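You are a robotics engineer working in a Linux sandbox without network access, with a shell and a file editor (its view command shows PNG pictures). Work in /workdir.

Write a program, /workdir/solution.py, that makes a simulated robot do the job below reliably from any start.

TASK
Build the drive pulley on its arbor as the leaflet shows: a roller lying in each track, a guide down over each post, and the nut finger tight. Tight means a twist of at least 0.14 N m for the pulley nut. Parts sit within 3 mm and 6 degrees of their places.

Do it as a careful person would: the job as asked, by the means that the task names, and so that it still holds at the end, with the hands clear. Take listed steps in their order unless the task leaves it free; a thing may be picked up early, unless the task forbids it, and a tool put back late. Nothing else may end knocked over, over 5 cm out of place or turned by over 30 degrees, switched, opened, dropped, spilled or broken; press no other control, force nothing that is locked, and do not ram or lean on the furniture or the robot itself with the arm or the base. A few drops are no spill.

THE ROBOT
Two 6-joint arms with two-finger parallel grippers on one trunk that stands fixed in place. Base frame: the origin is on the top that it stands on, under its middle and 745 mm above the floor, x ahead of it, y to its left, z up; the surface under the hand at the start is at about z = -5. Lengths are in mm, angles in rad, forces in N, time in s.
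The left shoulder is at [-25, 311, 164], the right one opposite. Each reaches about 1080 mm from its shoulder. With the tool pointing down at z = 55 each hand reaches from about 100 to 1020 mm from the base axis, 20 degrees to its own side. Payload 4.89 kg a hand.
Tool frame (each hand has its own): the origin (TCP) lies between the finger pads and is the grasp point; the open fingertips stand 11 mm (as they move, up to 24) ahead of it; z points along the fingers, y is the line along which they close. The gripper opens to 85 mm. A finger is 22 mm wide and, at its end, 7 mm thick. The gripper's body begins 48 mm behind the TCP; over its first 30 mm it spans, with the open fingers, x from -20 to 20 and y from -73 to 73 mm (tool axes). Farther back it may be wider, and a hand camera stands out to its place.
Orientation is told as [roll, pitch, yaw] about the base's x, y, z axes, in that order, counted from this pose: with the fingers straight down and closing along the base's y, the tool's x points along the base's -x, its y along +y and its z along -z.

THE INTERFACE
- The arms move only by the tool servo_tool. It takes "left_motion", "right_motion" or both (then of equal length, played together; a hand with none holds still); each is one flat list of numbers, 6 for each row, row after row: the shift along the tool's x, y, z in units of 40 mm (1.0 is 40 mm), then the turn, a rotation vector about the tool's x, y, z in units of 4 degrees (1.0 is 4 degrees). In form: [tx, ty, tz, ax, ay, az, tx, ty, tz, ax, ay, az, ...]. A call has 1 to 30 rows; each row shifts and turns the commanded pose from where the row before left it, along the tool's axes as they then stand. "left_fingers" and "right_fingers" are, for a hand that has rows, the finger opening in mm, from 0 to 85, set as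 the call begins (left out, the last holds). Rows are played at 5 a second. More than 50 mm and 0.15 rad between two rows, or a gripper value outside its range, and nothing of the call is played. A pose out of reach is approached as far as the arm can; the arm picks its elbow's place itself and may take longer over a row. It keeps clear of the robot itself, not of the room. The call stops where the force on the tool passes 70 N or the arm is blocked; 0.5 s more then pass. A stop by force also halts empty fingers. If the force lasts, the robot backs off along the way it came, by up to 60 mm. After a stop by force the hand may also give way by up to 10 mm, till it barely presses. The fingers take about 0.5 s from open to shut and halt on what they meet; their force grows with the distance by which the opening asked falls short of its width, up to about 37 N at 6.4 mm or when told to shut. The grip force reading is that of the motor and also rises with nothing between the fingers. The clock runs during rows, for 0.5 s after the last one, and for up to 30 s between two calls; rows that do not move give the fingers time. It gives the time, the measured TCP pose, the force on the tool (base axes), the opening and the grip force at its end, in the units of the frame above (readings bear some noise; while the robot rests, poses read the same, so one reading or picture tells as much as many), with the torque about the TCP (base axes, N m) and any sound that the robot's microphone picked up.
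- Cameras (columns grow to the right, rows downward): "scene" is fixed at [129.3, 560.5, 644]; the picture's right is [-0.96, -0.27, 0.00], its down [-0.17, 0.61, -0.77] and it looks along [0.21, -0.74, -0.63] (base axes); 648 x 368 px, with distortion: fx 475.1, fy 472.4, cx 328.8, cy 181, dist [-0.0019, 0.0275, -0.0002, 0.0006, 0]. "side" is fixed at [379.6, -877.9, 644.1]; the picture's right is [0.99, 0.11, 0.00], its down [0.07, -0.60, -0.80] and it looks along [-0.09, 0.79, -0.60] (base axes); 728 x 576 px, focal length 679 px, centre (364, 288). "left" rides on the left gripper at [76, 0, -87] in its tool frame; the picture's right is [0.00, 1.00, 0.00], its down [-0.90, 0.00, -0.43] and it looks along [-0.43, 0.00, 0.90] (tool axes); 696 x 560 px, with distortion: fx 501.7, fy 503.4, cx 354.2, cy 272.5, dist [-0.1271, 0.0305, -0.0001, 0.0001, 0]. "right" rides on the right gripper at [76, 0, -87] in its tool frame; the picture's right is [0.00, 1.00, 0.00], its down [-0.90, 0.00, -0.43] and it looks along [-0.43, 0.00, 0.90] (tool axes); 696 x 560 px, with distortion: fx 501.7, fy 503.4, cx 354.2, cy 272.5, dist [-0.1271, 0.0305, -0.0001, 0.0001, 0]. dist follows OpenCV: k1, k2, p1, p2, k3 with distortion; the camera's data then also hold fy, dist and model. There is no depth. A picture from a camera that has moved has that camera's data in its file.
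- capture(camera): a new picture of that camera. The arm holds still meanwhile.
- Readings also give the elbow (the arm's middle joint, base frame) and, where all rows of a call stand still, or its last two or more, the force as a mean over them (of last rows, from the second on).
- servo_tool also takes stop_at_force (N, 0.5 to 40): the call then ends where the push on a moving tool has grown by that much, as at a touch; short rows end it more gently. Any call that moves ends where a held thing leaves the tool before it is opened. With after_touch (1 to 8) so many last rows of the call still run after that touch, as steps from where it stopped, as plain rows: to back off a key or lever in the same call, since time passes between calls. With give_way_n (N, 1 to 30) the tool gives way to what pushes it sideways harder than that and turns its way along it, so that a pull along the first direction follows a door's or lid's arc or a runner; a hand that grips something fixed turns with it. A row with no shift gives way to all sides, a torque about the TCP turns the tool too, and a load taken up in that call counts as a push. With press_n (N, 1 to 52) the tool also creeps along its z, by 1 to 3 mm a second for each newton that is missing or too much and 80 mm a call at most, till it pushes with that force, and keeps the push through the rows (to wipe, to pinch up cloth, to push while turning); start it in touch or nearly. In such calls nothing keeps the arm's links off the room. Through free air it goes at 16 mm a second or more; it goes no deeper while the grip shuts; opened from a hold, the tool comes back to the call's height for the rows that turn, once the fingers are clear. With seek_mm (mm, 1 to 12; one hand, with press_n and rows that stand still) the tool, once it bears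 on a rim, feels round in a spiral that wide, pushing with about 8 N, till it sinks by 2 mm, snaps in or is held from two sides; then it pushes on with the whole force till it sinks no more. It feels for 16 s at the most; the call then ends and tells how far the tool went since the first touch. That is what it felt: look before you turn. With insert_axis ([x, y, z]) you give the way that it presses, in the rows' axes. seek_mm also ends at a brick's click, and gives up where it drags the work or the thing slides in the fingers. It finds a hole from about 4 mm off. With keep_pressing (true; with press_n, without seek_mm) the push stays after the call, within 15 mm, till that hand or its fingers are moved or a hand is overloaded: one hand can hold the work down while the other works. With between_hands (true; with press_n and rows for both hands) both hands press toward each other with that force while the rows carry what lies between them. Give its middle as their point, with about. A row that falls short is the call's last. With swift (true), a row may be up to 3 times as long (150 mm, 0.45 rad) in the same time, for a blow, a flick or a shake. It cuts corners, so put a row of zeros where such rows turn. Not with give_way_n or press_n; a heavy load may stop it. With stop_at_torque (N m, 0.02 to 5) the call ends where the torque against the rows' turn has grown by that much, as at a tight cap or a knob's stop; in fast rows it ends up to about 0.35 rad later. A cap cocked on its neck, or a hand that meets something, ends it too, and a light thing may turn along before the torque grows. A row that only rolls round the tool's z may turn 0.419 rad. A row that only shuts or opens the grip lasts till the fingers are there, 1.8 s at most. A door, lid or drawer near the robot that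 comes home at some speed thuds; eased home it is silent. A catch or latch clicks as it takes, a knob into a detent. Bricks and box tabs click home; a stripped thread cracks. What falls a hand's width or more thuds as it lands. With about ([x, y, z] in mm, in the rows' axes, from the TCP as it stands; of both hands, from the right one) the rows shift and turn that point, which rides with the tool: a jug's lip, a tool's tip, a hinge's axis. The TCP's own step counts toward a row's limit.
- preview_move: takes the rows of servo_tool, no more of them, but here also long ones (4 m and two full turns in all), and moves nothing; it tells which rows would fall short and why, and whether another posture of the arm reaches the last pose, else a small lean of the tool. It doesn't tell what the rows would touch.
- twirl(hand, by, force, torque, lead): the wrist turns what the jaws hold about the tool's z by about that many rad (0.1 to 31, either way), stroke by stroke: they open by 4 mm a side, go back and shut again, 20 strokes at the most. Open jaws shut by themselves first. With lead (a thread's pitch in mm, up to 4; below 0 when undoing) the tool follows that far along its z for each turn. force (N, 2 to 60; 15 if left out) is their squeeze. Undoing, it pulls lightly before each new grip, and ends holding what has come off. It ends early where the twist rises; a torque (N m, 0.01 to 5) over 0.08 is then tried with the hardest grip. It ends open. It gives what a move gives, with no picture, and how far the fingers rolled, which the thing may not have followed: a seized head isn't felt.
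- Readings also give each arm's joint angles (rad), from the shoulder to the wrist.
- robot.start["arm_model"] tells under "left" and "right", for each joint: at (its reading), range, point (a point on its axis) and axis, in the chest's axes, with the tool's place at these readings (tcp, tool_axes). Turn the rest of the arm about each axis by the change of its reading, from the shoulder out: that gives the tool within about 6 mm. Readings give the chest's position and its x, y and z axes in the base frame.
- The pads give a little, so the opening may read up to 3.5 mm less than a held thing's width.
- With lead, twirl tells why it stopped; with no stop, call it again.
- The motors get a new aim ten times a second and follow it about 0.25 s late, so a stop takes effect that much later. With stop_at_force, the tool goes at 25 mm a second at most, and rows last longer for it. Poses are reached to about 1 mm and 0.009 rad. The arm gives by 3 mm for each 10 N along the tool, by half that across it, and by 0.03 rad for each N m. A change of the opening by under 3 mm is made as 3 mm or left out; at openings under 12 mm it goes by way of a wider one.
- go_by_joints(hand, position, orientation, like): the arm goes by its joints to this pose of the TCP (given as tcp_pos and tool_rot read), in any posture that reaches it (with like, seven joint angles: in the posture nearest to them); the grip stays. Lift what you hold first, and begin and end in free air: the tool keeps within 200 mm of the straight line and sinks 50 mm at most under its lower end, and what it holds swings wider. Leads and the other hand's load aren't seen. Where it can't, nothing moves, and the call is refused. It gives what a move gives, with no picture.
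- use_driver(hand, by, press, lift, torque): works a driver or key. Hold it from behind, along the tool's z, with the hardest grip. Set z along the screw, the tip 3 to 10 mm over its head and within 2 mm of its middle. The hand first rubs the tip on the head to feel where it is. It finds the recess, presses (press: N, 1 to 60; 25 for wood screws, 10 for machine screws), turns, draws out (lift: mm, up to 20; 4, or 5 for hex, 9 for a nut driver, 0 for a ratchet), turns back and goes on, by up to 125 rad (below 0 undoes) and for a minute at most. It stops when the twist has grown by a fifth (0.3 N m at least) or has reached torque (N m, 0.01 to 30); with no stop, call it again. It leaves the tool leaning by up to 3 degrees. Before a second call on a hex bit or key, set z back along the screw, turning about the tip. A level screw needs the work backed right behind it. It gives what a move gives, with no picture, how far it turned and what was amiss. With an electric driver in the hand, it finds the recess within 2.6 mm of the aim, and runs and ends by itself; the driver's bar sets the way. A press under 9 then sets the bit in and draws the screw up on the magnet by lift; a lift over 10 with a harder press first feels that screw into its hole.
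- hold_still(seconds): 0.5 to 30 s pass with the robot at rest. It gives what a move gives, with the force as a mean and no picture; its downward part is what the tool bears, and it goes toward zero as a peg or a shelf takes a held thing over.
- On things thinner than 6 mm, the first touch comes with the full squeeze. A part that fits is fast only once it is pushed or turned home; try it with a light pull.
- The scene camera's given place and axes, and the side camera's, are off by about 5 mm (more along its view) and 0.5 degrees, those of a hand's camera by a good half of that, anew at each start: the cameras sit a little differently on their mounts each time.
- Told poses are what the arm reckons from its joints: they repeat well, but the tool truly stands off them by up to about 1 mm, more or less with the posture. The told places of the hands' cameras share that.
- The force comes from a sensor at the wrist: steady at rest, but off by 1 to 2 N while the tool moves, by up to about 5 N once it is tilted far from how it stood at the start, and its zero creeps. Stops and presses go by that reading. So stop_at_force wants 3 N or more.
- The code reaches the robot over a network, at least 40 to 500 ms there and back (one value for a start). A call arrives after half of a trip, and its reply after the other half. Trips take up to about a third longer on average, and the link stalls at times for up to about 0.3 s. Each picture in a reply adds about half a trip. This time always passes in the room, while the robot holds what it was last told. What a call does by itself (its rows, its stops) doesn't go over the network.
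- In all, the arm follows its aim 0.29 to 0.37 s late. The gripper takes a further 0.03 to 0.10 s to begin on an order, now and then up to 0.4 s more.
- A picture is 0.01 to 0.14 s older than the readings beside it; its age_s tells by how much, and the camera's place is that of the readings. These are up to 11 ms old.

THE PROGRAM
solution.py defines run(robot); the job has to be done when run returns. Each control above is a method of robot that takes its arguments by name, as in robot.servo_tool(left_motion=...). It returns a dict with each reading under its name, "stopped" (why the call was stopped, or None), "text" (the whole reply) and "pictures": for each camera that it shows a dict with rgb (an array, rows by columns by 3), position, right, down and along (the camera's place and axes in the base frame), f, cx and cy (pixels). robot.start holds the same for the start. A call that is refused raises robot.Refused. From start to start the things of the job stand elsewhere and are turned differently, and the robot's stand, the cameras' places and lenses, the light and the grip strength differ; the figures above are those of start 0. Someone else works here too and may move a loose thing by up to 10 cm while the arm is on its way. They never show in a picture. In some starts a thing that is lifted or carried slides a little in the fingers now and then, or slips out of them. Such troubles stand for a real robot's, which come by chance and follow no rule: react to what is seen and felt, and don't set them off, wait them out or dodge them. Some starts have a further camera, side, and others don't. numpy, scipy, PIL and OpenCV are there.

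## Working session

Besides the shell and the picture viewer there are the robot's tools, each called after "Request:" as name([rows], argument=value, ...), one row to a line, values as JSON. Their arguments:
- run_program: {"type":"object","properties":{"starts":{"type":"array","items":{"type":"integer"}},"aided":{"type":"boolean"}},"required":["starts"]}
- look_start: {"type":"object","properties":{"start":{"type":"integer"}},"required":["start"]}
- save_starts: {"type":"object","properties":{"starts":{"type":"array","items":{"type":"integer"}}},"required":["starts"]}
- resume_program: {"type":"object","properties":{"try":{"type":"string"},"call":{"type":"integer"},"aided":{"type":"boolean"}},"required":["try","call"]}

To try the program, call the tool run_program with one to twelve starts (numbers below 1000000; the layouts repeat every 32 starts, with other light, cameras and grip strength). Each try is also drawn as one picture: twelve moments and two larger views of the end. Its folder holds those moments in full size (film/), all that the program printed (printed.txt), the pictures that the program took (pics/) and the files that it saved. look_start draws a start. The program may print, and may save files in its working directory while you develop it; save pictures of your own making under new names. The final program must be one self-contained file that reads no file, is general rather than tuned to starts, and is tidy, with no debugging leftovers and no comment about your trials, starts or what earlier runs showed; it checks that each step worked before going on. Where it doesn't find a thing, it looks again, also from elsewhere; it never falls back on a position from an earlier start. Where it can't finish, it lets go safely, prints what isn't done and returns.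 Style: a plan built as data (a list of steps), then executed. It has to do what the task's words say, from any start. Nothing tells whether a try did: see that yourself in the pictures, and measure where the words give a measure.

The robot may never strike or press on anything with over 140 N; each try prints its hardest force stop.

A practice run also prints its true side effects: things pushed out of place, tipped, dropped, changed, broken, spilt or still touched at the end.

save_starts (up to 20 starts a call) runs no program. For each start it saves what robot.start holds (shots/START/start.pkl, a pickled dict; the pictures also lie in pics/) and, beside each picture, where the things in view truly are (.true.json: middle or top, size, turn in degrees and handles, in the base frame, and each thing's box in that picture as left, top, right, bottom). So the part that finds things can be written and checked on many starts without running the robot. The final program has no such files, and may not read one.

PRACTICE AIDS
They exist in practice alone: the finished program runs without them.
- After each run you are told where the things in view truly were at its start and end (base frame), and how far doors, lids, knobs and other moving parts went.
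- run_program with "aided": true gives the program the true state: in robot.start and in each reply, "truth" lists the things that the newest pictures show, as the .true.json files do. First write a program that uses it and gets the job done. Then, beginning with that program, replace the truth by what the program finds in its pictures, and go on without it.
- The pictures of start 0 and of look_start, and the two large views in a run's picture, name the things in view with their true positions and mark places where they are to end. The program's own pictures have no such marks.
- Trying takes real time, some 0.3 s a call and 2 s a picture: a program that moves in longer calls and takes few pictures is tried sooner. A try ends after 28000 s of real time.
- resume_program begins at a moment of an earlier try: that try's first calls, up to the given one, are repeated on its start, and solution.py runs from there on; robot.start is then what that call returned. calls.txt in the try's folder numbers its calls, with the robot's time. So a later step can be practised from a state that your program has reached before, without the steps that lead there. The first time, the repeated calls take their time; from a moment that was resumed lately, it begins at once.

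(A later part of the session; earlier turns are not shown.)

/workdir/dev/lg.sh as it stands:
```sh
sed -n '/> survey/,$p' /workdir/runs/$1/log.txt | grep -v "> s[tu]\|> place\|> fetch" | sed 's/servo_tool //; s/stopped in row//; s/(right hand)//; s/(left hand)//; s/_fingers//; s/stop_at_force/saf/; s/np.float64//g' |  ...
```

```bash
cd /workdir; sh dev/lg.sh 023_start6 135 | sed -n '1,125p' | grep -v view | cut -c1-135
```

```text
  #76 right 10 {'right': 85.0} [419.7, -159.4, 146.8] F [-0.3, -0.1, 1.0] o 85.1 t 129.8  
  #79 right 9 {'right': 52.0} [433.4, -189.4, 80.5] F [0.2, 0.1, 0.2] o 52.1 t 134.6  
 > reach_for cpu 0.4 black spacer ring [ 432.85 -189.46   12.48] moved [0.02 0.04 2.46] [-0.  -0.   2.1] foot 19.1 ('right', (0.3), 52,
  #82 right 3 {'right': 52.0} [432.6, -189.4, 63.1] F [0.2, 0.1, -0.3] o 52.1 t 136.6  
  #83 right 11 {'saf': 5.0} [433.4, -189.4, 32.9] F [0.2, 0.0, -0.2] o 52.1 t 139.6  
  #84 right 3 {'right': 31.0} [433.4, -189.4, 32.9] F [0.1, 0.1, -0.1] o 37.6 t 141.4  
  #86 right 3  [433.1, -189.5, 63.2] F [0.0, -0.2, -0.8] o 37.6 t 143.0  
 > take cpu 0.0
  #88 right 19  [525.1, -116.9, 78.7] F [-0.3, -0.3, -0.5] o 31.5 t 144.9  5 : the held thing left the tool 
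! #88 v25 place:  5 : the held thing left the tool; the commanded pose is now the
  #89 right 3 {'right': 31.5} [524.9, -116.9, 78.6] F [-0.4, -0.2, -0.5] o 31.5 t 146.3  
  #90 right 7  [524.9, -117.2, 138.7] F [0.1, -0.1, -0.7] o 31.5 t 148.5  
  #92 right 8 {'right': 85.0} [497.8, -101.1, 132.7] F [-0.6, -0.3, 0.0] o 85.1 t 151.1  
  #95 right 15 {'right': 85.0} [478.1, -150.1, 149.4] F [0.0, -0.1, -0.2] o 85.1 t 157.4  
  #98 right 5 {'right': 52.0} [482.6, -155.6, 77.7] F [-0.4, 0.2, -0.2] o 52.1 t 161.2  
  #101 right 5 {'right': 52.0} [484.2, -154.7, 66.2] F [0.0, -0.3, -0.4] o 52.1 t 163.6  
 > reach_for cpu 0.6 black spacer ring [ 484.17 -154.4    -5.28] moved [  1.27   1.08 -11.49] [-0.   0.   2.1] foot 1.3 ('right', (0.1)
  #104 right 3 {'right': 52.0} [484.4, -154.8, 46.9] F [0.0, 0.0, -0.1] o 52.1 t 165.6  
  #105 right 11 {'saf': 5.0} [484.4, -154.5, 13.4] F [0.3, 0.0, 0.2] o 52.1 t 168.6  11 : TOUCH 
  #106 right 3  [484.3, -154.4, 15.9] F [0.4, -0.1, -0.6] o 52.1 t 170.0  
  #107 right 3 {'right': 31.0} [484.3, -154.4, 16.0] F [0.1, -0.2, -0.4] o 38.0 t 172.2  
  #109 right 3  [484.2, -154.4, 45.7] F [0.3, 0.1, -0.9] o 38.0 t 173.9  
 > take cpu 0.0
  #111 right 11  [334.2, -61.4, 128.0] F [0.1, -0.2, -0.6] o 38.0 t 177.1  
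 > measure_hold cpu 0.0 [-0.59 -0.03  0.  ] [0.  0.  0.3]
 > measure_stack cpu 0.0 arbor [ 0.03 -0.19  0.  ] 0.0
  #113 right 1  [333.4, -61.5, 124.8] F [0.0, -0.1, -0.5] o 38.0 t 178.4  
  #114 right 30 {'saf': 5.0} [333.8, -62.1, 85.6] F [0.0, 0.1, -0.7] o 38.0 t 185.2  
  #115 right 30 {'saf': 5.0} [333.8, -62.0, 47.2] F [0.3, 0.2, -0.4] o 38.0 t 192.0  
  #116 right 3 {'saf': 5.0} [334.0, -62.0, 45.9] F [0.3, 0.5, 0.2] o 38.0 t 193.2  3 : TOUCH 
 > lower cpu 0.0 off goal [0.35 0.15 0.94]
  #117 right 3 {'right': 48.0} [334.0, -62.0, 45.9] F [0.2, 0.4, -0.1] o 48.3 t 194.9  
  #118 right 9  [333.6, -62.5, 132.5] F [0.1, -0.2, -0.7] o 48.3 t 197.5  
 > mount cpu 7.3 black spacer ring ==============================
  #121 right 9 {'right': 85.0} [522.0, 71.5, 147.3] F [0.1, 0.4, 0.3] o 85.1 t 200.5  
  #124 right 7 {'right': 36.0} [494.0, 54.6, 83.2] F [-0.2, 0.3, -0.4] o 36.5 t 204.4  
 > reach_for cpu 0.6 steel bush [494.59  54.12  10.71] moved [-0.1  -0.34  1.6 ] [-0.1  1.1 -0.5] foot 1.6 ('right', (0.1), 36, None)
  #127 right 3 {'right': 36.0} [494.1, 53.9, 64.7] F [-0.2, 0.1, -0.1] o 36.5 t 206.3  
  #128 right 10 {'saf': 5.0} [494.9, 53.9, 34.5] F [-0.1, -0.4, -0.2] o 36.5 t 209.2  
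  #129 right 3 {'right': 15.0} [494.9, 53.9, 34.6] F [-0.1, -0.1, 0.2] o 22.0 t 210.8  
  #131 right 3  [494.6, 54.1, 64.3] F [0.2, 0.0, -1.0] o 22.0 t 212.4  
 > take cpu 0.0
  #133 right 11  [334.1, -62.5, 146.0] F [0.1, 0.1, -1.2] o 22.0 t 215.7  
 > measure_hold cpu 0.0 [0.41 0.27 0.  ] [-0.  -0.   0.1]
 > measure_stack cpu 0.0 arbor [ 0.05 -0.03  0.  ] -0.0 black spacer ring [ 0.05 -0.03  0.  ] -0.0
  #135 right 1  [334.4, -62.3, 143.7] F [0.1, 0.1, -1.0] o 22.0 t 216.9  
  #136 right 30 {'saf': 5.0} [334.4, -62.0, 104.6] F [0.0, -0.1, -1.0] o 22.0 t 223.7  
  #137 right 30 {'saf': 5.0} [334.4, -62.1, 91.4] F [-1.4, -0.3, -1.2] o 22.0 t 226.9  13 : TOUCH 
  #138 right 3 {'press_n': 10, 'seek_mm': 3, 'insert_axis': [-0.0019999986666669333, -5.421010862427522e-20, 0.9999980000006666]} [333.
  #139 right 4 {'saf': 5.0} [333.9, -62.3, 69.5] F [-0.2, 0.0, -0.9] o 22.0 t 237.7  3 : TOUCH 
  #140 right 3 {'press_n': 10, 'seek_mm': 3, 'insert_axis': [0.002999995500002025, -0.0019999896666796834, 0.9999935000130419]} [333.6,
  #141 right 4 {'saf': 5.0} [333.6, -61.8, 69.2] F [0.2, 0.2, 0.0] o 22.0 t 244.3  3 : TOUCH 
  #142 right 3 {'press_n': 10, 'seek_mm': 3, 'insert_axis': [0.002999995500002025, 0.0019999896666796834, 0.9999935000130419]} [334.1, 
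  #143 right 4 {'saf': 5.0} [334.4, -62.3, 69.1] F [-0.4, 0.1, -0.1] o 22.0 t 250.4  4 : TOUCH 
  #144 right 3 {'press_n': 10, 'seek_mm': 3, 'insert_axis': [-0.0019999986666669333, -0.001999994666670933, 0.9999960000053334]} [333.6
 > lower cpu 0.1 off goal [-1.04 -0.38  2.44]
  #145 right 8  [333.5, -62.4, 146.4] F [0.1, 0.0, -1.6] o 22.0 t 259.6  
! #145 v36 place: the steel bush would not go down
  #147 right 17  [198.8, 155.6, 58.2] F [-0.1, 0.3, -1.7] o 22.0 t 264.0  
 > measure_hold cpu 0.0 [ 0.6  -0.01 -0.01] [-0.  -0.  -0.8]
  #149 right 1  [199.1, 155.7, 48.0] F [-0.4, 0.3, -1.0] o 22.0 t 265.3  
  #150 right 8 {'saf': 4.0} [199.0, 155.8, 35.7] F [0.0, 0.3, -0.1] o 22.0 t 267.4  7 : TOUCH 
  #151 right 3 {'right': 34.0} [199.0, 155.8, 35.7] F [-0.6, 0.3, -0.5] o 33.4 t 269.0  
  #152 right 6  [198.9, 155.4, 85.5] F [-0.3, 0.4, -0.9] o 33.4 t 271.0  
 > set_down cpu 0.2
  #154 right 7 {'right': 85.0} [214.4, 182.9, 150.7] F [-0.2, 0.1, 0.3] o 85.1 t 273.4  
  #157 right 7 {'right': 36.0} [199.2, 157.0, 83.1] F [-0.2, -0.1, -0.6] o 36.5 t 277.4  
 > reach_for cpu 0.6 steel bush [199.39 156.37   8.96] moved [ 0.29 -0.17  0.08] [0.  1.  0.9] foot -0.1 ('right', (0.1), 36, None)
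  #160 right 3 {'right': 36.0} [199.3, 156.4, 63.1] F [-0.2, 0.2, -0.4] o 36.9 t 279.3  
  #161 right 10 {'saf': 5.0} [199.3, 156.7, 32.6] F [-0.1, 0.2, -1.1] o 36.5 t 282.2  
  #162 right 3 {'right': 15.0} [199.2, 156.7, 32.6] F [-0.1, 0.0, -0.7] o 22.0 t 283.8  
  #164 right 3  [199.1, 156.6, 62.9] F [-0.3, 0.1, -1.8] o 22.0 t 285.4  
 > take cpu 0.0
  #166 right 13  [334.2, -61.7, 146.4] F [-0.1, 0.1, -1.3] o 22.0 t 289.1  
 > measure_hold cpu 0.0 [-0.32  0.31 -0.  ] [-0.  -0.   0.7]
 > measure_stack cpu 0.0 arbor [-0.14 -0.13  0.  ] 0.0 black spacer ring [-0.14 -0.13  0.  ] 0.0
  #168 right 1  [334.3, -62.6, 143.1] F [-0.5, 0.5, -1.4] o 22.0 t 290.4  
  #169 right 30 {'saf': 5.0} [334.1, -62.0, 104.2] F [-0.2, 0.4, -1.3] o 22.0 t 297.1  
  #170 right 30 {'saf': 5.0} [334.2, -62.0, 65.4] F [-0.5, 0.1, -0.5] o 22.0 t 304.1  30 : TOUCH 
 > lower cpu 0.0 off goal [ 0.19  0.36 -0.61]
  #171 right 3 {'right': 32.0} [334.2, -62.0, 65.4] F [-0.6, -0.2, -1.1] o 31.9 t 305.7  
  #172 right 9  [333.8, -62.1, 150.6] F [-0.4, -0.4, -0.8] o 31.9 t 308.3  
 > mount cpu 4.4 steel bush ==============================
  #175 right 7 {'right': 85.0} [204.4, 33.6, 131.7] F [-0.2, -0.1, -0.1] o 85.1 t 310.9  
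  #178 right 5 {'right': 49.0} [199.5, 36.6, 78.9] F [-0.3, 0.0, 0.4] o 49.0 t 313.8  
! #179 v44 reach_for: the pulley half is no longer as it was seen
  #181 right 5 {'right': 85.0} [204.1, 33.4, 131.6] F [-0.7, -0.2, -0.2] o 85.1 t 316.2  
  #184 right 6 {'right': 85.0} [179.7, -88.5, 133.6] F [-0.6, 0.2, -0.8] o 85.1 t 319.3  
  #187 right 6 {'right': 49.0} [198.4, -63.2, 78.7] F [-0.5, -0.5, 0.0] o 49.0 t 322.4  
 > reach_for cpu 0.4 pulley half [188.49 -93.19  -7.52] moved [ 0.27  0.31 -0.67] [ 0. -0.  0.] foot 0.6 ('right', (0.1), 49, None)
  #190 right 3 {'right': 49.0} [195.6, -73.3, 61.1] F [-0.5, 0.3, 0.3] o 49.0 t 324.5  
  #191 right 10 {'saf': 5.0} [190.6, -88.0, 35.8] F [-0.3, 0.2, 0.3] o 49.0 t 327.4  
  #192 right 3 {'right': 28.0} [190.8, -87.7, 35.9] F [0.2, 0.1, 1.3] o 35.0 t 329.0  
  #194 right 4  [190.5, -87.3, 65.8] F [-0.7, 0.1, -0.1] o 28.5 t 331.0  4 : the held thing left the tool 
! #194 v48 take:  4 : the held thing left the tool; the commanded pose is now the
  #195 right 3 {'right': 28.5} [190.5, -87.3, 65.7] F [-0.7, 0.1, 0.1] o 28.5 t 332.4  
  #196 right 7  [190.5, -87.4, 125.7] F [-0.5, -0.4, -0.2] o 28.5 t 334.6  
  #198 right 5 {'right': 85.0} [204.1, -66.1, 130.4] F [-0.7, -0.3, -0.5] o 84.7 t 336.6  
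```

```bash
cd /workdir && ls . src dev runs && wc -l src/*.py
```

```text
.:
bak
dev
log.txt
pics
runs
shots
solution.py
src
start0
view

dev:
base.py
build.sh
data.py
e1.py
e2.py
e3.py
e4.py
e5.py
ed.py
ev.py
ev.sh
exp.py
exp.sh
exp_head.py
hooks.py
lg.sh
m2.py
mL.npy
mL2.npy
mR.npy
measure.py
mock.py
pl.sh
sheet.py
t.py
truth.py
vw.py

runs:
002_start1
004_start0
005_start11
006_start0
008_start0
008_start25
008_start8
009_start10
009_start14
009_start15
009_start2
009_start20
009_start21
009_start23
009_start24
009_start25
009_start28
009_start30
009_start4
010_start2
011_start2
012_start2
013_start2
014_start2
015_start2
016_start2
017_start2
018_start2
019_start2
020_start2
021_start2
022_start2
023_start0
023_start3
023_start4
023_start5
023_start6
023_start7

src:
10_geom.py
20_arm.py
30_view.py
40_fit.py
45_find.py
50_rig.py
60_bench.py
70_hands.py
80_job.py
  239 src/10_geom.py
  147 src/20_arm.py
  137 src/30_view.py
   87 src/40_fit.py
  126 src/45_find.py
  234 src/50_rig.py
  140 src/60_bench.py
  305 src/70_hands.py
  159 src/80_job.py
 1574 total
```

```bash
cd /workdir && cat src/00*.py src/10_geom.py src/20_arm.py src/30_view.py
```

```text
import itertools
from dataclasses import dataclass, field
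from functools import cache, cached_property

import cv2
import numpy as np
from scipy import ndimage
from scipy.spatial.transform import Rotation

X, Y, Z = np.eye(3)
PI = np.pi


# ---------------------------------------------------------------- poses

def turn(vector):
    """The rotation matrix of a rotation vector."""
    return cv2.Rodrigues(np.asarray(vector, float))[0]


def turn_of(matrix):
    """The rotation vector of a rotation matrix."""
    return Rotation.from_matrix(matrix).as_rotvec()


def pose(position=(0, 0, 0), axes=None):
    result = np.eye(4)
    result[:3, 3] = position
    if axes is not None:
        result[:3, :3] = axes
    return result


def inverse(frame):
    return pose(-frame[:3, 3] @ frame[:3, :3], frame[:3, :3].T)


def shifted(frame, offset):
    return pose(offset) @ frame


def nudged(frame, twist):
    """Shifts a frame and turns it about its origin."""
    return pose(frame[:3, 3] + twist[:3], turn(twist[3:]) @ frame[:3, :3])


def spun(angle):
    return pose(axes=turn(Z * angle))


def carry_points(frame, points):
    return points @ frame[:3, :3].T + frame[:3, 3]


def local_points(frame, points):
    return (points - frame[:3, 3]) @ frame[:3, :3]


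def length(vectors):
    return np.linalg.norm(vectors, axis=-1)


def unit(vectors):
    return vectors / np.maximum(length(vectors), 1e-9)[..., None]


def heading(vector):
    return np.arctan2(vector[1], vector[0])


def wrapped(angle):
    return (angle + PI) % (2 * PI) - PI


# ---------------------------------------------------------------- shapes

def circle(radius, corners=48, at=(0, 0), phase=0.0):
    angles = phase + np.arange(corners) * 2 * PI / corners
    return np.c_[np.cos(angles), np.sin(angles)] * radius + at


def rectangle(x0, x1, y0, y1):
    return np.array([[x0, y0], [x1, y0], [x1, y1], [x0, y1]], float)


class Slab:
    """An outline (anticlockwise), repeated round z or with a round bore, drawn out between two heights."""

    def __init__(self, outline, low, high, bore=0.0, copies=1, frame=None, rims=(True, True)):
        outlines = [np.asarray(outline, float) @ spun(k * 2 * PI / copies)[:2, :2].T for k in range(copies)]
        self.loops = outlines + ([circle(bore)[::-1]] if bore else [])
        self.low, self.high, self.rims = low, high, rims
        self.frame = pose() if frame is None else frame
        self.walls = [carry_points(self.frame, np.array([np.c_[loop, np.full(len(loop), z)] for z in (low, high)]))
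                      for loop in self.loops]
        self.hull = np.hstack(self.walls[:copies]).reshape(-1, 3)
        span = np.ptp(np.vstack(outlines), axis=0)
        border = 0.3 * span.max() + 5
        self.cell = (span.max() + 2 * border) / 500
        self.corner = np.vstack(outlines).min(0) - border
        inside = np.zeros(((span + 2 * border) / self.cell).astype(int)[::-1] + 1, np.uint8)
        drawn = [np.round((loop - self.corner) / self.cell * 16).astype(np.int32) for loop in self.loops]
        cv2.fillPoly(inside, drawn, 1, shift=4)
        self.field = self.cell * (cv2.distanceTransform(1 - inside, cv2.DIST_L2, 5)
                                  - cv2.distanceTransform(inside, cv2.DIST_L2, 5) + inside)

    def distance(self, points):
        """Signed distances of points from the surface."""
        points = local_points(self.frame, points)
        cells = (points[..., :2] - self.corner) / self.cell
        kept = np.clip(cells, 0, np.array(self.field.shape[::-1]) - 1)
        index = np.rint(kept).astype(int)
        across = self.field[index[..., 1], index[..., 0]] + length(cells - kept) * self.cell
        along = np.maximum(self.low - points[..., 2], points[..., 2] - self.high)
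        return np.where((across > 0) & (along > 0), np.hypot(across, along), np.maximum(across, along))

    def edges(self, eye, spacing):
        """Points and tangents on the edges that face the eye."""
        eye = local_points(self.frame, eye)
        points, tangents = [np.zeros((0, 3))], [np.zeros((0, 3))]
        for loop in self.loops:
            sides = np.roll(loop, -1, 0) - loop
            ways = unit(sides)
            facing = np.sum(ways[:, ::-1] * [1, -1] * (eye[:2] - loop), 1) > 0
            ends = np.cumsum(length(sides))
            steps = np.arange(spacing / 2, ends[-1], spacing)
            side = np.searchsorted(ends, steps)
            flat = loop[side] + sides[side] - ways[side] * (ends[side] - steps)[:, None]
            faces = (self.low, eye[2] < self.low), (self.high, eye[2] > self.high)
            for height, face_shows in itertools.compress(faces, self.rims):
                shown = facing[side] | face_shows
                points.append(np.c_[flat, np.full(len(flat), height)][shown])
                tangents.append(np.c_[ways[side], np.zeros(len(flat))][shown])
            heights = np.arange(self.low + spacing / 2, self.high, spacing)
            for corner in loop[facing != np.roll(facing, 1)]:
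                points.append(np.c_[np.tile(corner, (len(heights), 1)), heights])
                tangents.append(np.tile(Z, (len(heights), 1)))
        return carry_points(self.frame, np.vstack(points)), np.vstack(tangents) @ self.frame[:3, :3].T


def post(radius, low, high, bore=0.0, rims=(False, True)):
    return Slab(circle(radius), low, high, bore, rims=rims)


def slotted(back, half_width):
    """A guide's outline: its slot opens towards +x."""
    side = np.array([[back, -half_width], [8, -half_width], [8, -3], [-0.4, -3]])
    return np.vstack([side, side[::-1] * [1, -1]])


def notched_disc():
    """The ramp plate's outline: one of its three notches opens towards +x."""
    edge = np.arcsin(7.9 / 51)
    arc = np.linspace(edge, 2 * PI / 3 - edge, 24)
    third = np.vstack([[[36, -7.9], [36, 7.9]], 51 * np.c_[np.cos(arc), np.sin(arc)]])
    return np.vstack([third @ turn(Z * k * 2 * PI / 3)[:2, :2].T for k in range(3)])


@dataclass(eq=False)
class Kind:
    """What is known of a sort of thing. Its z axis is its own axis, pointing up in the finished pulley."""
    name: str
    colour: str
    slabs: list
    folds: int                                     # symmetry about z; 0 if it is round
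    filling: list = field(default_factory=list)    # solid too, but with no edges to be relied on
    topples: tuple = ()                            # the turns that lay it on another side

    def __post_init__(self):
        self.hull = np.vstack([slab.hull for slab in self.slabs + self.filling])
        self.radius = length(self.hull).max()

    def distance(self, points):
        return np.min([slab.distance(points) for slab in self.slabs + self.filling], axis=0)


BOARD, RAIL_TOP = 8.0, 18.0
COLLAR_TOP, SHOULDER, ARBOR_TIP = 31.0, 79.5, 97.5
THREAD_PITCH = 1.75
TRACK_FLOOR, HUB_TOP = 13.5, 27.4
WEDGE = [[18.1, 0], [49.1, -17.9], [51.5, -9], [52.3, 0], [51.5, 9], [49.1, 17.9]]
SIDEWAYS = pose(axes=turn(X * PI / 2))
TOP_ONLY = (False, True)
ON_SIDE, PROPPED = Y * PI / 2, Y * 1.2

ARBOR = Kind("arbor", "orange",
             [Slab(rectangle(-55, 55, -65, 65), 0, BOARD), post(20, 15, COLLAR_TOP),
              post(7, COLLAR_TOP, SHOULDER, rims=(False, False)), post(5, 95, ARBOR_TIP)], 2,
             [post(25, BOARD, 11), post(22, 11, 15), post(5.5, SHOULDER, 95)]
             + [Slab(circle(5.8, 12, (45, y)), BOARD, 12, copies=2) for y in (-55, 55)])
LEAFLET = Kind("leaflet", "light",
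               [Slab([[-97, 0], [97, 0], [97, 3], [60, 265], [55, 265]], -210, 210, frame=SIDEWAYS)], 1)
ROLLER_BOARD = Kind("roller board", "yellow", [Slab(rectangle(-55, 55, -90, 90), 0, BOARD)], 2,
                    [Slab(rectangle(-40, 40, -67, 67), BOARD, 10)])
RING_BOARD = Kind("ring board", "yellow", [Slab(rectangle(-35, 35, -95, 95), 0, BOARD)], 2)
RAIL = Kind("rail", "yellow", [Slab(rectangle(-30, 30, -4, 4), BOARD, RAIL_TOP)], 2)
SPACER = Kind("black spacer ring", "dark", [Slab(circle(19), -1.5, 1.5, 7.5)], 0)
BUSH = Kind("steel bush", "grey", [Slab(circle(11), -17.2, 17.2, 7.5)], 0, topples=(ON_SIDE, PROPPED))
HALF = Kind("pulley half", "light",
            [Slab(circle(57), 10.5, 14, 15), post(55.55, 14, 28.4, 52.2), Slab(circle(17.5), 0, HUB_TOP, 11.45),
             Slab(WEDGE, 23.5, 23.9, copies=6, rims=TOP_ONLY),
             Slab(rectangle(42.1, 55.55, -2.45, 2.45), 24, 41.5, copies=3, rims=TOP_ONLY)], 3,
            [post(38, 5, TRACK_FLOOR, 11.6), Slab(WEDGE, TRACK_FLOOR, 24, copies=6)])
ROLLER = Kind("roller weight", "red", [Slab(circle(10), -8.5, 8.5)], 0, topples=(ON_SIDE, PROPPED))
PLATE = Kind("ramp plate", "yellow", [Slab(notched_disc(), 0, 2.5, 7.4), post(13.3, 2.5, 12.3, 7.4)], 3)
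GUIDE = Kind("nylon guide", "white",
             [Slab(slotted(-8, 10), 0.2, 8.5), Slab(slotted(-4.6, 7.2), -7, 0.2, rims=(True, False))], 1,
             [Slab(slotted(-3.6, 6.2), -8.5, -7)], (X * PI / 2, -X * PI / 2, ON_SIDE, -ON_SIDE, X * PI))
WASHER = Kind("pulley washer", "grey", [Slab(circle(14), -1.25, 1.25, 6.5)], 0)
NUT = Kind("pulley nut", "dark", [Slab(circle(10.97, 6, phase=PI / 6), -6, 6, 6.2)], 6, topples=(ON_SIDE,))


@dataclass(eq=False)
class Thing:
    kind: Kind
    frame: np.ndarray
    score: float = 0.0      # how well it matched its picture
    seat: object = None     # where it has been fitted

    @property
    def place(self):
        return self.frame[:3, 3]

    @property
    def top(self):
        return carry_points(self.frame, self.kind.hull)[:, 2].max()

    @property
    def foot(self):
        return carry_points(self.frame, self.kind.hull)[:, 2].min()

    def distance(self, points):
        return self.kind.distance(local_points(self.frame, points))

    def overlaps(self, other):
        """Whether the two take up much the same patch of the table."""
        patches = [cv2.convexHull(np.float32(carry_points(thing.frame, thing.kind.hull)[:, :2]))
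                   for thing in (self, other)]
        return cv2.intersectConvexConvex(*patches)[0] > 0.3 * min(map(cv2.contourArea, patches))


# ---------------------------------------------------------------- the arms

FINGERS_DOWN = np.diag([-1.0, 1.0, -1.0])
CAMERA_TILT = 0.444
CAMERA_PLACE = np.array([76.0, 0.0, -87.0])
CAMERA_AXIS = np.array([-np.sin(CAMERA_TILT), 0.0, np.cos(CAMERA_TILT)])
UPPER_ARM, FOREARM, SIDE_OFFSET, WRIST_LINK, TOOL_LENGTH = 425.0, 392.0, 134.0, 100.0, 242.0
WIDE_OPEN = 85.0
SLOP = np.repeat([0.7, 0.006], 3)


class Setback(Exception):
    """A step did not go as it should."""


def fingertip(opening):
    """How far the fingertips stand ahead of the TCP."""
    return np.interp(opening, [0, 20, 28, 38, 50, 70, 85], [24.1, 24.0, 23.6, 22.6, 20.8, 16.0, 10.7])


def grid(xs, ys, zs):
    return np.stack(np.meshgrid(xs, ys, zs), -1).reshape(-1, 3).astype(float)


def balls(centres, radius):
    return np.concatenate([centres, np.full(centres.shape[:-1] + (1,), float(radius))], -1)


def capsule(start, end, radius, count):
    return balls(np.moveaxis(np.linspace(start, end, count), 0, -2), radius)


def hand_balls(opening):
    """The gripper as balls (x, y, z, radius) in the tool frame."""
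    across = np.linspace(-11, 11, 7)
    finger = np.vstack([balls(grid(across, [0, 3.5, 7], [0]), 0),
                        balls(grid(across, [0, 7], [-3]), 0),
                        balls(grid(across[::2], [0, 7], [-8, -14, -21, -29, -37]), 0),
                        balls(grid([-5, 0, 5], [13.5], [-8, -14, -21, -29, -37]), 0),
                        capsule([-8, 11, -50], [-8, 24, -54], 11, 2), capsule([8, 11, -50], [8, 24, -54], 11, 2)])
    finger[:, :3] += [0, opening / 2, fingertip(opening)]
    finger = np.vstack([finger, capsule([0, opening / 2 + 20, fingertip(opening) - 64], [0, 56, -76], 18, 3)])
    return np.vstack([finger, finger * [1, -1, 1, 1], capsule([0, -18, -70], [0, 18, -70], 22, 3),
                      capsule([0, 0, -120], [0, 0, -180], 41, 3), capsule([82, 0, -101], [55, 0, -115], 20, 2),
                      capsule([-44, 0, -97], [-44, 0, -112], 21, 2)])


MAST = np.vstack([capsule([0, 0, 10], [0, 0, 50], 55, 3), capsule([-80, 0, 100], [55, 0, 92], 34, 6),
                  capsule([-15, 0, 120], [-160, 0, 740], 30, 20), capsule([-130, 0, 840], [-100, 0, 840], 80, 2)])


def gap_between(these, those):
    """The least gap between two sets of balls, for each pose."""
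    offsets = these[..., :, None, :3] - those[..., None, :, :3]
    return (length(offsets) - these[..., :, None, 3] - those[..., None, :, 3]).min((-1, -2))


class Arm:
    """One arm's state and kinematics. A posture is (swing, reach, height, pitch, lean, spin) of its wrist."""

    def __init__(self, name, start):
        self.name = name
        self.base = np.add(start["chest position"], start["arm_model"][name]["point"][0])
        self.mirror = np.array([1, -np.sign(self.base[1]), 1])
        self.mount = np.zeros(6)    # how its camera sits off its told place
        self.load = None            # the held Thing, with its frame in the tool's
        self.read(start)
        self.aim = self.tool        # the commanded pose

    def read(self, reply):
        axes = Rotation.from_euler("xyz", reply[self.name + "_tool_rot"]).as_matrix() @ FINGERS_DOWN
        self.tool = pose(reply[self.name + "_tcp_pos"], axes)
        self.opening = reply[self.name + "_opening"]
        self.force = np.array(reply[self.name + "_force"])
        self.torque = np.array(reply[self.name + "_ft_torque"])

    def reckon_aim(self, intended):
        """The tool rests a little off the commanded pose, which is therefore not told by one reading."""
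        offset = np.r_[(intended - self.tool)[:3, 3], turn_of(intended[:3, :3] @ self.tool[:3, :3].T)]
        self.aim = nudged(self.tool, 0.8 * np.clip(offset, -SLOP, SLOP))

    @property
    def held(self):
        """Its load, where that is now."""
        return Thing(self.load.kind, self.tool @ self.load.frame)

    @staticmethod
    def _axes(swing, pitch):
        ahead = np.stack([np.cos(swing), np.sin(swing), 0 * swing], -1)
        link = ahead * np.cos(pitch)[..., None] - Z * np.sin(pitch)[..., None]
        return ahead, np.cross(Z, ahead), link

    def posture(self, tools):
        along, side = tools[..., :3, 2] * self.mirror, tools[..., :3, 0] * self.mirror
        wrist = (tools[..., :3, 3] - self.base) * self.mirror - TOOL_LENGTH * along
        reach = np.sqrt(np.maximum(wrist[..., 0] ** 2 + wrist[..., 1] ** 2 - SIDE_OFFSET ** 2, 1))
        swing = wrapped(np.arctan2(wrist[..., 1], wrist[..., 0]) - np.arctan2(SIDE_OFFSET, reach))
        pitch = np.arctan2(-along[..., 0] * np.cos(swing) - along[..., 1] * np.sin(swing), -along[..., 2])
        _, inward, link = self._axes(swing, pitch)
        lean = np.arcsin(np.clip(-np.sum(along * inward, -1), -1, 1))
        spin = np.arctan2(np.sum(side * np.cross(link, along), -1), -np.sum(side * link, -1))
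        return np.stack([swing, reach, wrist[..., 2], pitch, lean, spin], -1)

    def tools(self, postures):
        swing, reach, height, pitch, lean, spin = np.moveaxis(postures[..., None], -2, 0)
        ahead, inward, link = self._axes(swing[..., 0], pitch[..., 0])
        along = -np.cross(link, inward) * np.cos(lean) - inward * np.sin(lean)
        side = -link * np.cos(spin) + np.cross(link, along) * np.sin(spin)
        place = ahead * reach + inward * SIDE_OFFSET + Z * height + TOOL_LENGTH * along
        side, along = side * self.mirror, along * self.mirror
        result = np.tile(np.eye(4), postures.shape[:-1] + (1, 1))
        result[..., :3, :] = np.stack([side, np.cross(along, side), along, place * self.mirror + self.base], -1)
        return result

    def reaches(self, tools):
        swing, reach, height, pitch, lean, spin = np.moveaxis(self.posture(tools), -1, 0)
        span = np.hypot(reach - WRIST_LINK * np.cos(pitch), height + WRIST_LINK * np.sin(pitch))
        return ((abs(swing) < 2.9) & (reach > 120) & (span > 160) & (span < UPPER_ARM + FOREARM - 10)
                & (abs(lean) < 1.2) & (abs(spin) < 2.95))

    def link_balls(self, tools):
        """The links as balls, for each tool pose: those up to the elbow, the forearm, and the wrist."""
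        swing, reach, height, pitch = np.moveaxis(self.posture(tools)[..., :4, None], -2, 0)
        ahead, inward, link = self._axes(swing[..., 0], pitch[..., 0])
        ahead, inward, link = ahead * self.mirror, inward * self.mirror, link * self.mirror
        wrist = self.base + ahead * reach + Z * height + inward * SIDE_OFFSET
        reach, height = reach - WRIST_LINK * np.cos(pitch), height + WRIST_LINK * np.sin(pitch)
        span = np.hypot(reach, height)
        cosine = (UPPER_ARM ** 2 + span ** 2 - FOREARM ** 2) / (2 * UPPER_ARM * span)
        slope = np.arctan2(reach, height) - np.arccos(np.clip(cosine, -1, 1))
        base = self.base + 0 * ahead
        elbow = base + UPPER_ARM * (ahead * np.sin(slope) + Z * np.cos(slope))
        end, along = base + ahead * reach + Z * height, tools[..., :3, 2]
        upper = [capsule(base - 155 * Z, base - 125 * Z, 72, 2), capsule(base - 90 * Z, base + 25 * Z, 62, 4),
                 capsule(base + 50 * inward, base + 155 * inward, 62, 4),
                 capsule(base + 138 * inward, elbow + 138 * inward, 52, 10),
                 capsule(elbow + 20 * inward, elbow + 150 * inward, 60, 4)]
        lower = [capsule(end - 15 * inward, end + 125 * inward, 42, 4), capsule(wrist - 110 * link, wrist, 42, 3),
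                 capsule(wrist - 25 * along, wrist + 35 * along, 42, 2)]
        return np.concatenate(upper, -2), capsule(elbow, end, 42, 10), np.concatenate(lower, -2)

    def all_balls(self, tool):
        hand = hand_balls(WIDE_OPEN)
        hand = np.vstack([hand[hand[:, 3] > 0], capsule([0, -48, 0], [0, 48, 0], 22, 3)])
        return np.vstack([*self.link_balls(tool), np.c_[carry_points(tool, hand[:, :3]), hand[:, 3]]])


# ---------------------------------------------------------------- pictures

def ramp(values, none, full):
    return np.clip((values - none) / (full - none), 0, 1)


def blurred(image, sigma):
    return cv2.GaussianBlur(image, (0, 0), sigma)


class View:
    """A picture of a hand camera."""

    def __init__(self, picture, arm, bodies):
        self.arm, self.tool, self.opening = arm, arm.tool, arm.opening
        self.rgb = np.asarray(picture["rgb"], np.uint8)
        self.size = np.array(self.rgb.shape[1::-1])
        axes = np.array([picture["right"], picture["down"], picture["along"]]).T
        self.told = pose(picture["position"], Rotation.from_matrix(axes).as_matrix())
        self.focal = np.array([picture["f"], picture.get("fy", picture["f"])])
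        self.centre = np.array([picture["cx"], picture["cy"]])
        self.distortion = np.array(picture.get("dist", np.zeros(5)), float)
        self.smooth = blurred(self.rgb.astype(np.float32), 0.7)
        self.open = self._unhidden(bodies)
        self._fields = {}

    def camera(self, mount=None):
        mount = self.arm.mount if mount is None else mount
        return self.told @ pose(mount[:3], turn(mount[3:]))

    @property
    def eye(self):
        return self.camera()[:3, 3]

    def project(self, points, mount=None):
        seen = local_points(self.camera(mount), points)
        flat = np.clip(seen[..., :2] / np.maximum(seen[..., 2:], 1), -4, 4)
        square = np.minimum(np.sum(flat ** 2, -1, keepdims=True), 2)
        k1, k2, p1, p2, k3 = self.distortion
        bent = (flat * (1 + square * (k1 + square * (k2 + square * k3)))
                + 2 * flat[..., :1] * flat[..., 1:] * [p1, p2] + (square + 2 * flat ** 2) * [p2, p1])
        return bent * self.focal + self.centre

    def on_level(self, pixels, height):
        """Where the rays through these pixels meet a level plane."""
        lens = np.array([[self.focal[0], 0, self.centre[0]], [0, self.focal[1], self.centre[1]], [0, 0, 1]])
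        pixels = np.array(pixels, float)
        flat = cv2.undistortPoints(pixels.reshape(-1, 1, 2), lens, self.distortion).reshape(-1, 2)
        rays = np.c_[flat, np.ones(len(flat))] @ self.camera()[:3, :3].T
        points = self.eye + rays * (height - self.eye[2]) / np.minimum(rays[:, 2:], -0.05)
        return points.reshape(pixels.shape[:-1] + (3,))

    def at(self, image, pixels):
        index = np.clip(np.rint(pixels).astype(int), 0, self.size - 1)
        return image[index[..., 1], index[..., 0]]

    def shows(self, points):
        return self.at(self.open, self.project(points))

    def scale(self, point):
        """Pixels for each millimetre at a point."""
        return self.focal[0] / length(point - self.eye)

    def relief(self, things):
        """For each pixel, how high the things reach that cover it."""
        relief = np.full(self.rgb.shape[:2], -np.inf, np.float32)
        pieces = [[carry_points(thing.frame, wall) for wall in slab.walls]
                  for thing in things for slab in thing.kind.slabs + thing.kind.filling]
        for walls in sorted(pieces, key=lambda walls: walls[0][..., 2].max()):
            top = float(walls[0][..., 2].max())
            walls = [np.rint(8 * self.project(wall)).astype(np.int32) for wall in walls]
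            for face in (0, 1):
                cv2.fillPoly(relief, [wall[face] for wall in walls], top, shift=3)
            for low, high in walls:
                for panel in np.stack([low, high, np.roll(high, 1, 0), np.roll(low, 1, 0)], 1):
                    cv2.fillConvexPoly(relief, panel, top, shift=3)
        return relief

    def silhouette(self, things):
        return np.isfinite(self.relief(things))

    @cached_property
    def colours(self):
        """How well each pixel goes with each colour. The fingers, being black and grey, give the white balance."""
        white = self.smooth[self._fingers([(8, 2.5, 9.5, -30, -8)])].mean(0) * [1, 1, 1.04]
        logs = np.log(blurred(self.smooth, 0.8) * np.float32(white.mean() / white) + 4)
        warm, blue = logs[..., 0] - logs[..., 1], logs[..., 2] - logs[..., 1]
        light = logs[..., 1] - np.median(logs[self.open, 1])
        mat = ramp(warm, -0.11, -0.21)
        grey = (1 - mat) * ramp(blue, -0.24, -0.13) * ramp(warm, 0.26, 0.13)
        return {"mat": mat, "grey": grey, "dark": grey * ramp(light, 0.5, -0.3), "light": grey * ramp(light, -0.9, -0.2),
                "white": grey * ramp(light, -0.5, 0.7), "red": ramp(warm + np.minimum(blue, 0), 0.3, 0.55),
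                "orange": ramp(warm, 0.3, 0.42) * ramp(blue + 0.5 * warm, -0.05, -0.2),
                "yellow": ramp(blue, -0.13, -0.22) * ramp(warm, 0.45, 0.33) * ramp(warm, -0.08, 0.02)}

    def edge_field(self, level):
        """Each pixel's edge as a doubled direction, of length 1 if it is clear, in the picture halved so often."""
        if level not in self._fields:
            tones = np.sqrt(self.smooth + 6)
            for _ in range(level):
                tones = cv2.pyrDown(tones)
            across, down = cv2.Scharr(tones, -1, 1, 0), cv2.Scharr(tones, -1, 0, 1)
            energy, shown = np.sum(across ** 2 + down ** 2, -1), self.open[::2 ** level, ::2 ** level]
            doubled = np.stack([np.sum(across ** 2 - down ** 2, -1), np.sum(2 * across * down, -1)], -1)
            faint = 10 * float(np.percentile(energy[shown], 35)) + 12
            self._fields[level] = doubled * (shown / (energy + faint))[..., None]
        return self._fields[level]

    def edge_agreement(self, pixels, normals, level):
        """How well the picture's edges go with each point of some outlines, from -1 to 1."""
        across, down = np.float32(normals).T
        seen = cv2.remap(self.edge_field(level), np.float32(pixels / 2 ** level), None, cv2.INTER_LINEAR)
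        return seen[..., 0] * (across ** 2 - down ** 2) + seen[..., 1] * (2 * across * down)

    def _fingers(self, boxes):
        """The pixels covered by boxes on both fingers: half width, from and to outwards, from and to the tip."""
        mask = np.zeros(self.rgb.shape[:2], np.uint8)
        for side, (half_width, inner, outer, back, front) in itertools.product((-1, 1), boxes):
            corners = grid([-half_width, half_width], side * (self.opening / 2 + np.array([inner, outer])),
                           fingertip(self.opening) + np.array([back, front]))
            cv2.fillConvexPoly(mask, cv2.convexHull(self.project(carry_points(self.tool, corners)).astype(np.int32)), 1)
        return mask > 0

    def _unhidden(self, bodies):
        """The pixels that neither the fingers nor the rest of the robot cover."""
        slack = np.array([1, -1, 1, 0, 1]) * (1.2 if self.arm.mount.any() else 6)
        fingers = self._fingers(np.array([(11, 0, 7, -40, 0), (11, 0, 14, -40, -7), (20, 0, 45, -65, -38)]) + slack)
        mask = np.pad(np.uint8(~fingers)[4:-4, 4:-4], 4)
        seen = local_points(self.camera(), bodies[:, :3])
        for ball in bodies[seen[:, 2] > bodies[:, 3] + 10]:
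            towards = unit(ball[:3] - self.eye)
            across = unit(np.cross(towards, self.told[:3, 0]))
            rim = ball[:3] + circle(ball[3] * 1.08, 12) @ np.array([across, np.cross(towards, across)])
            cv2.fillConvexPoly(mask, self.project(rim).astype(np.int32), 0)
        return mask.astype(bool)cat: 'src/00*.py': No such file or directory
```

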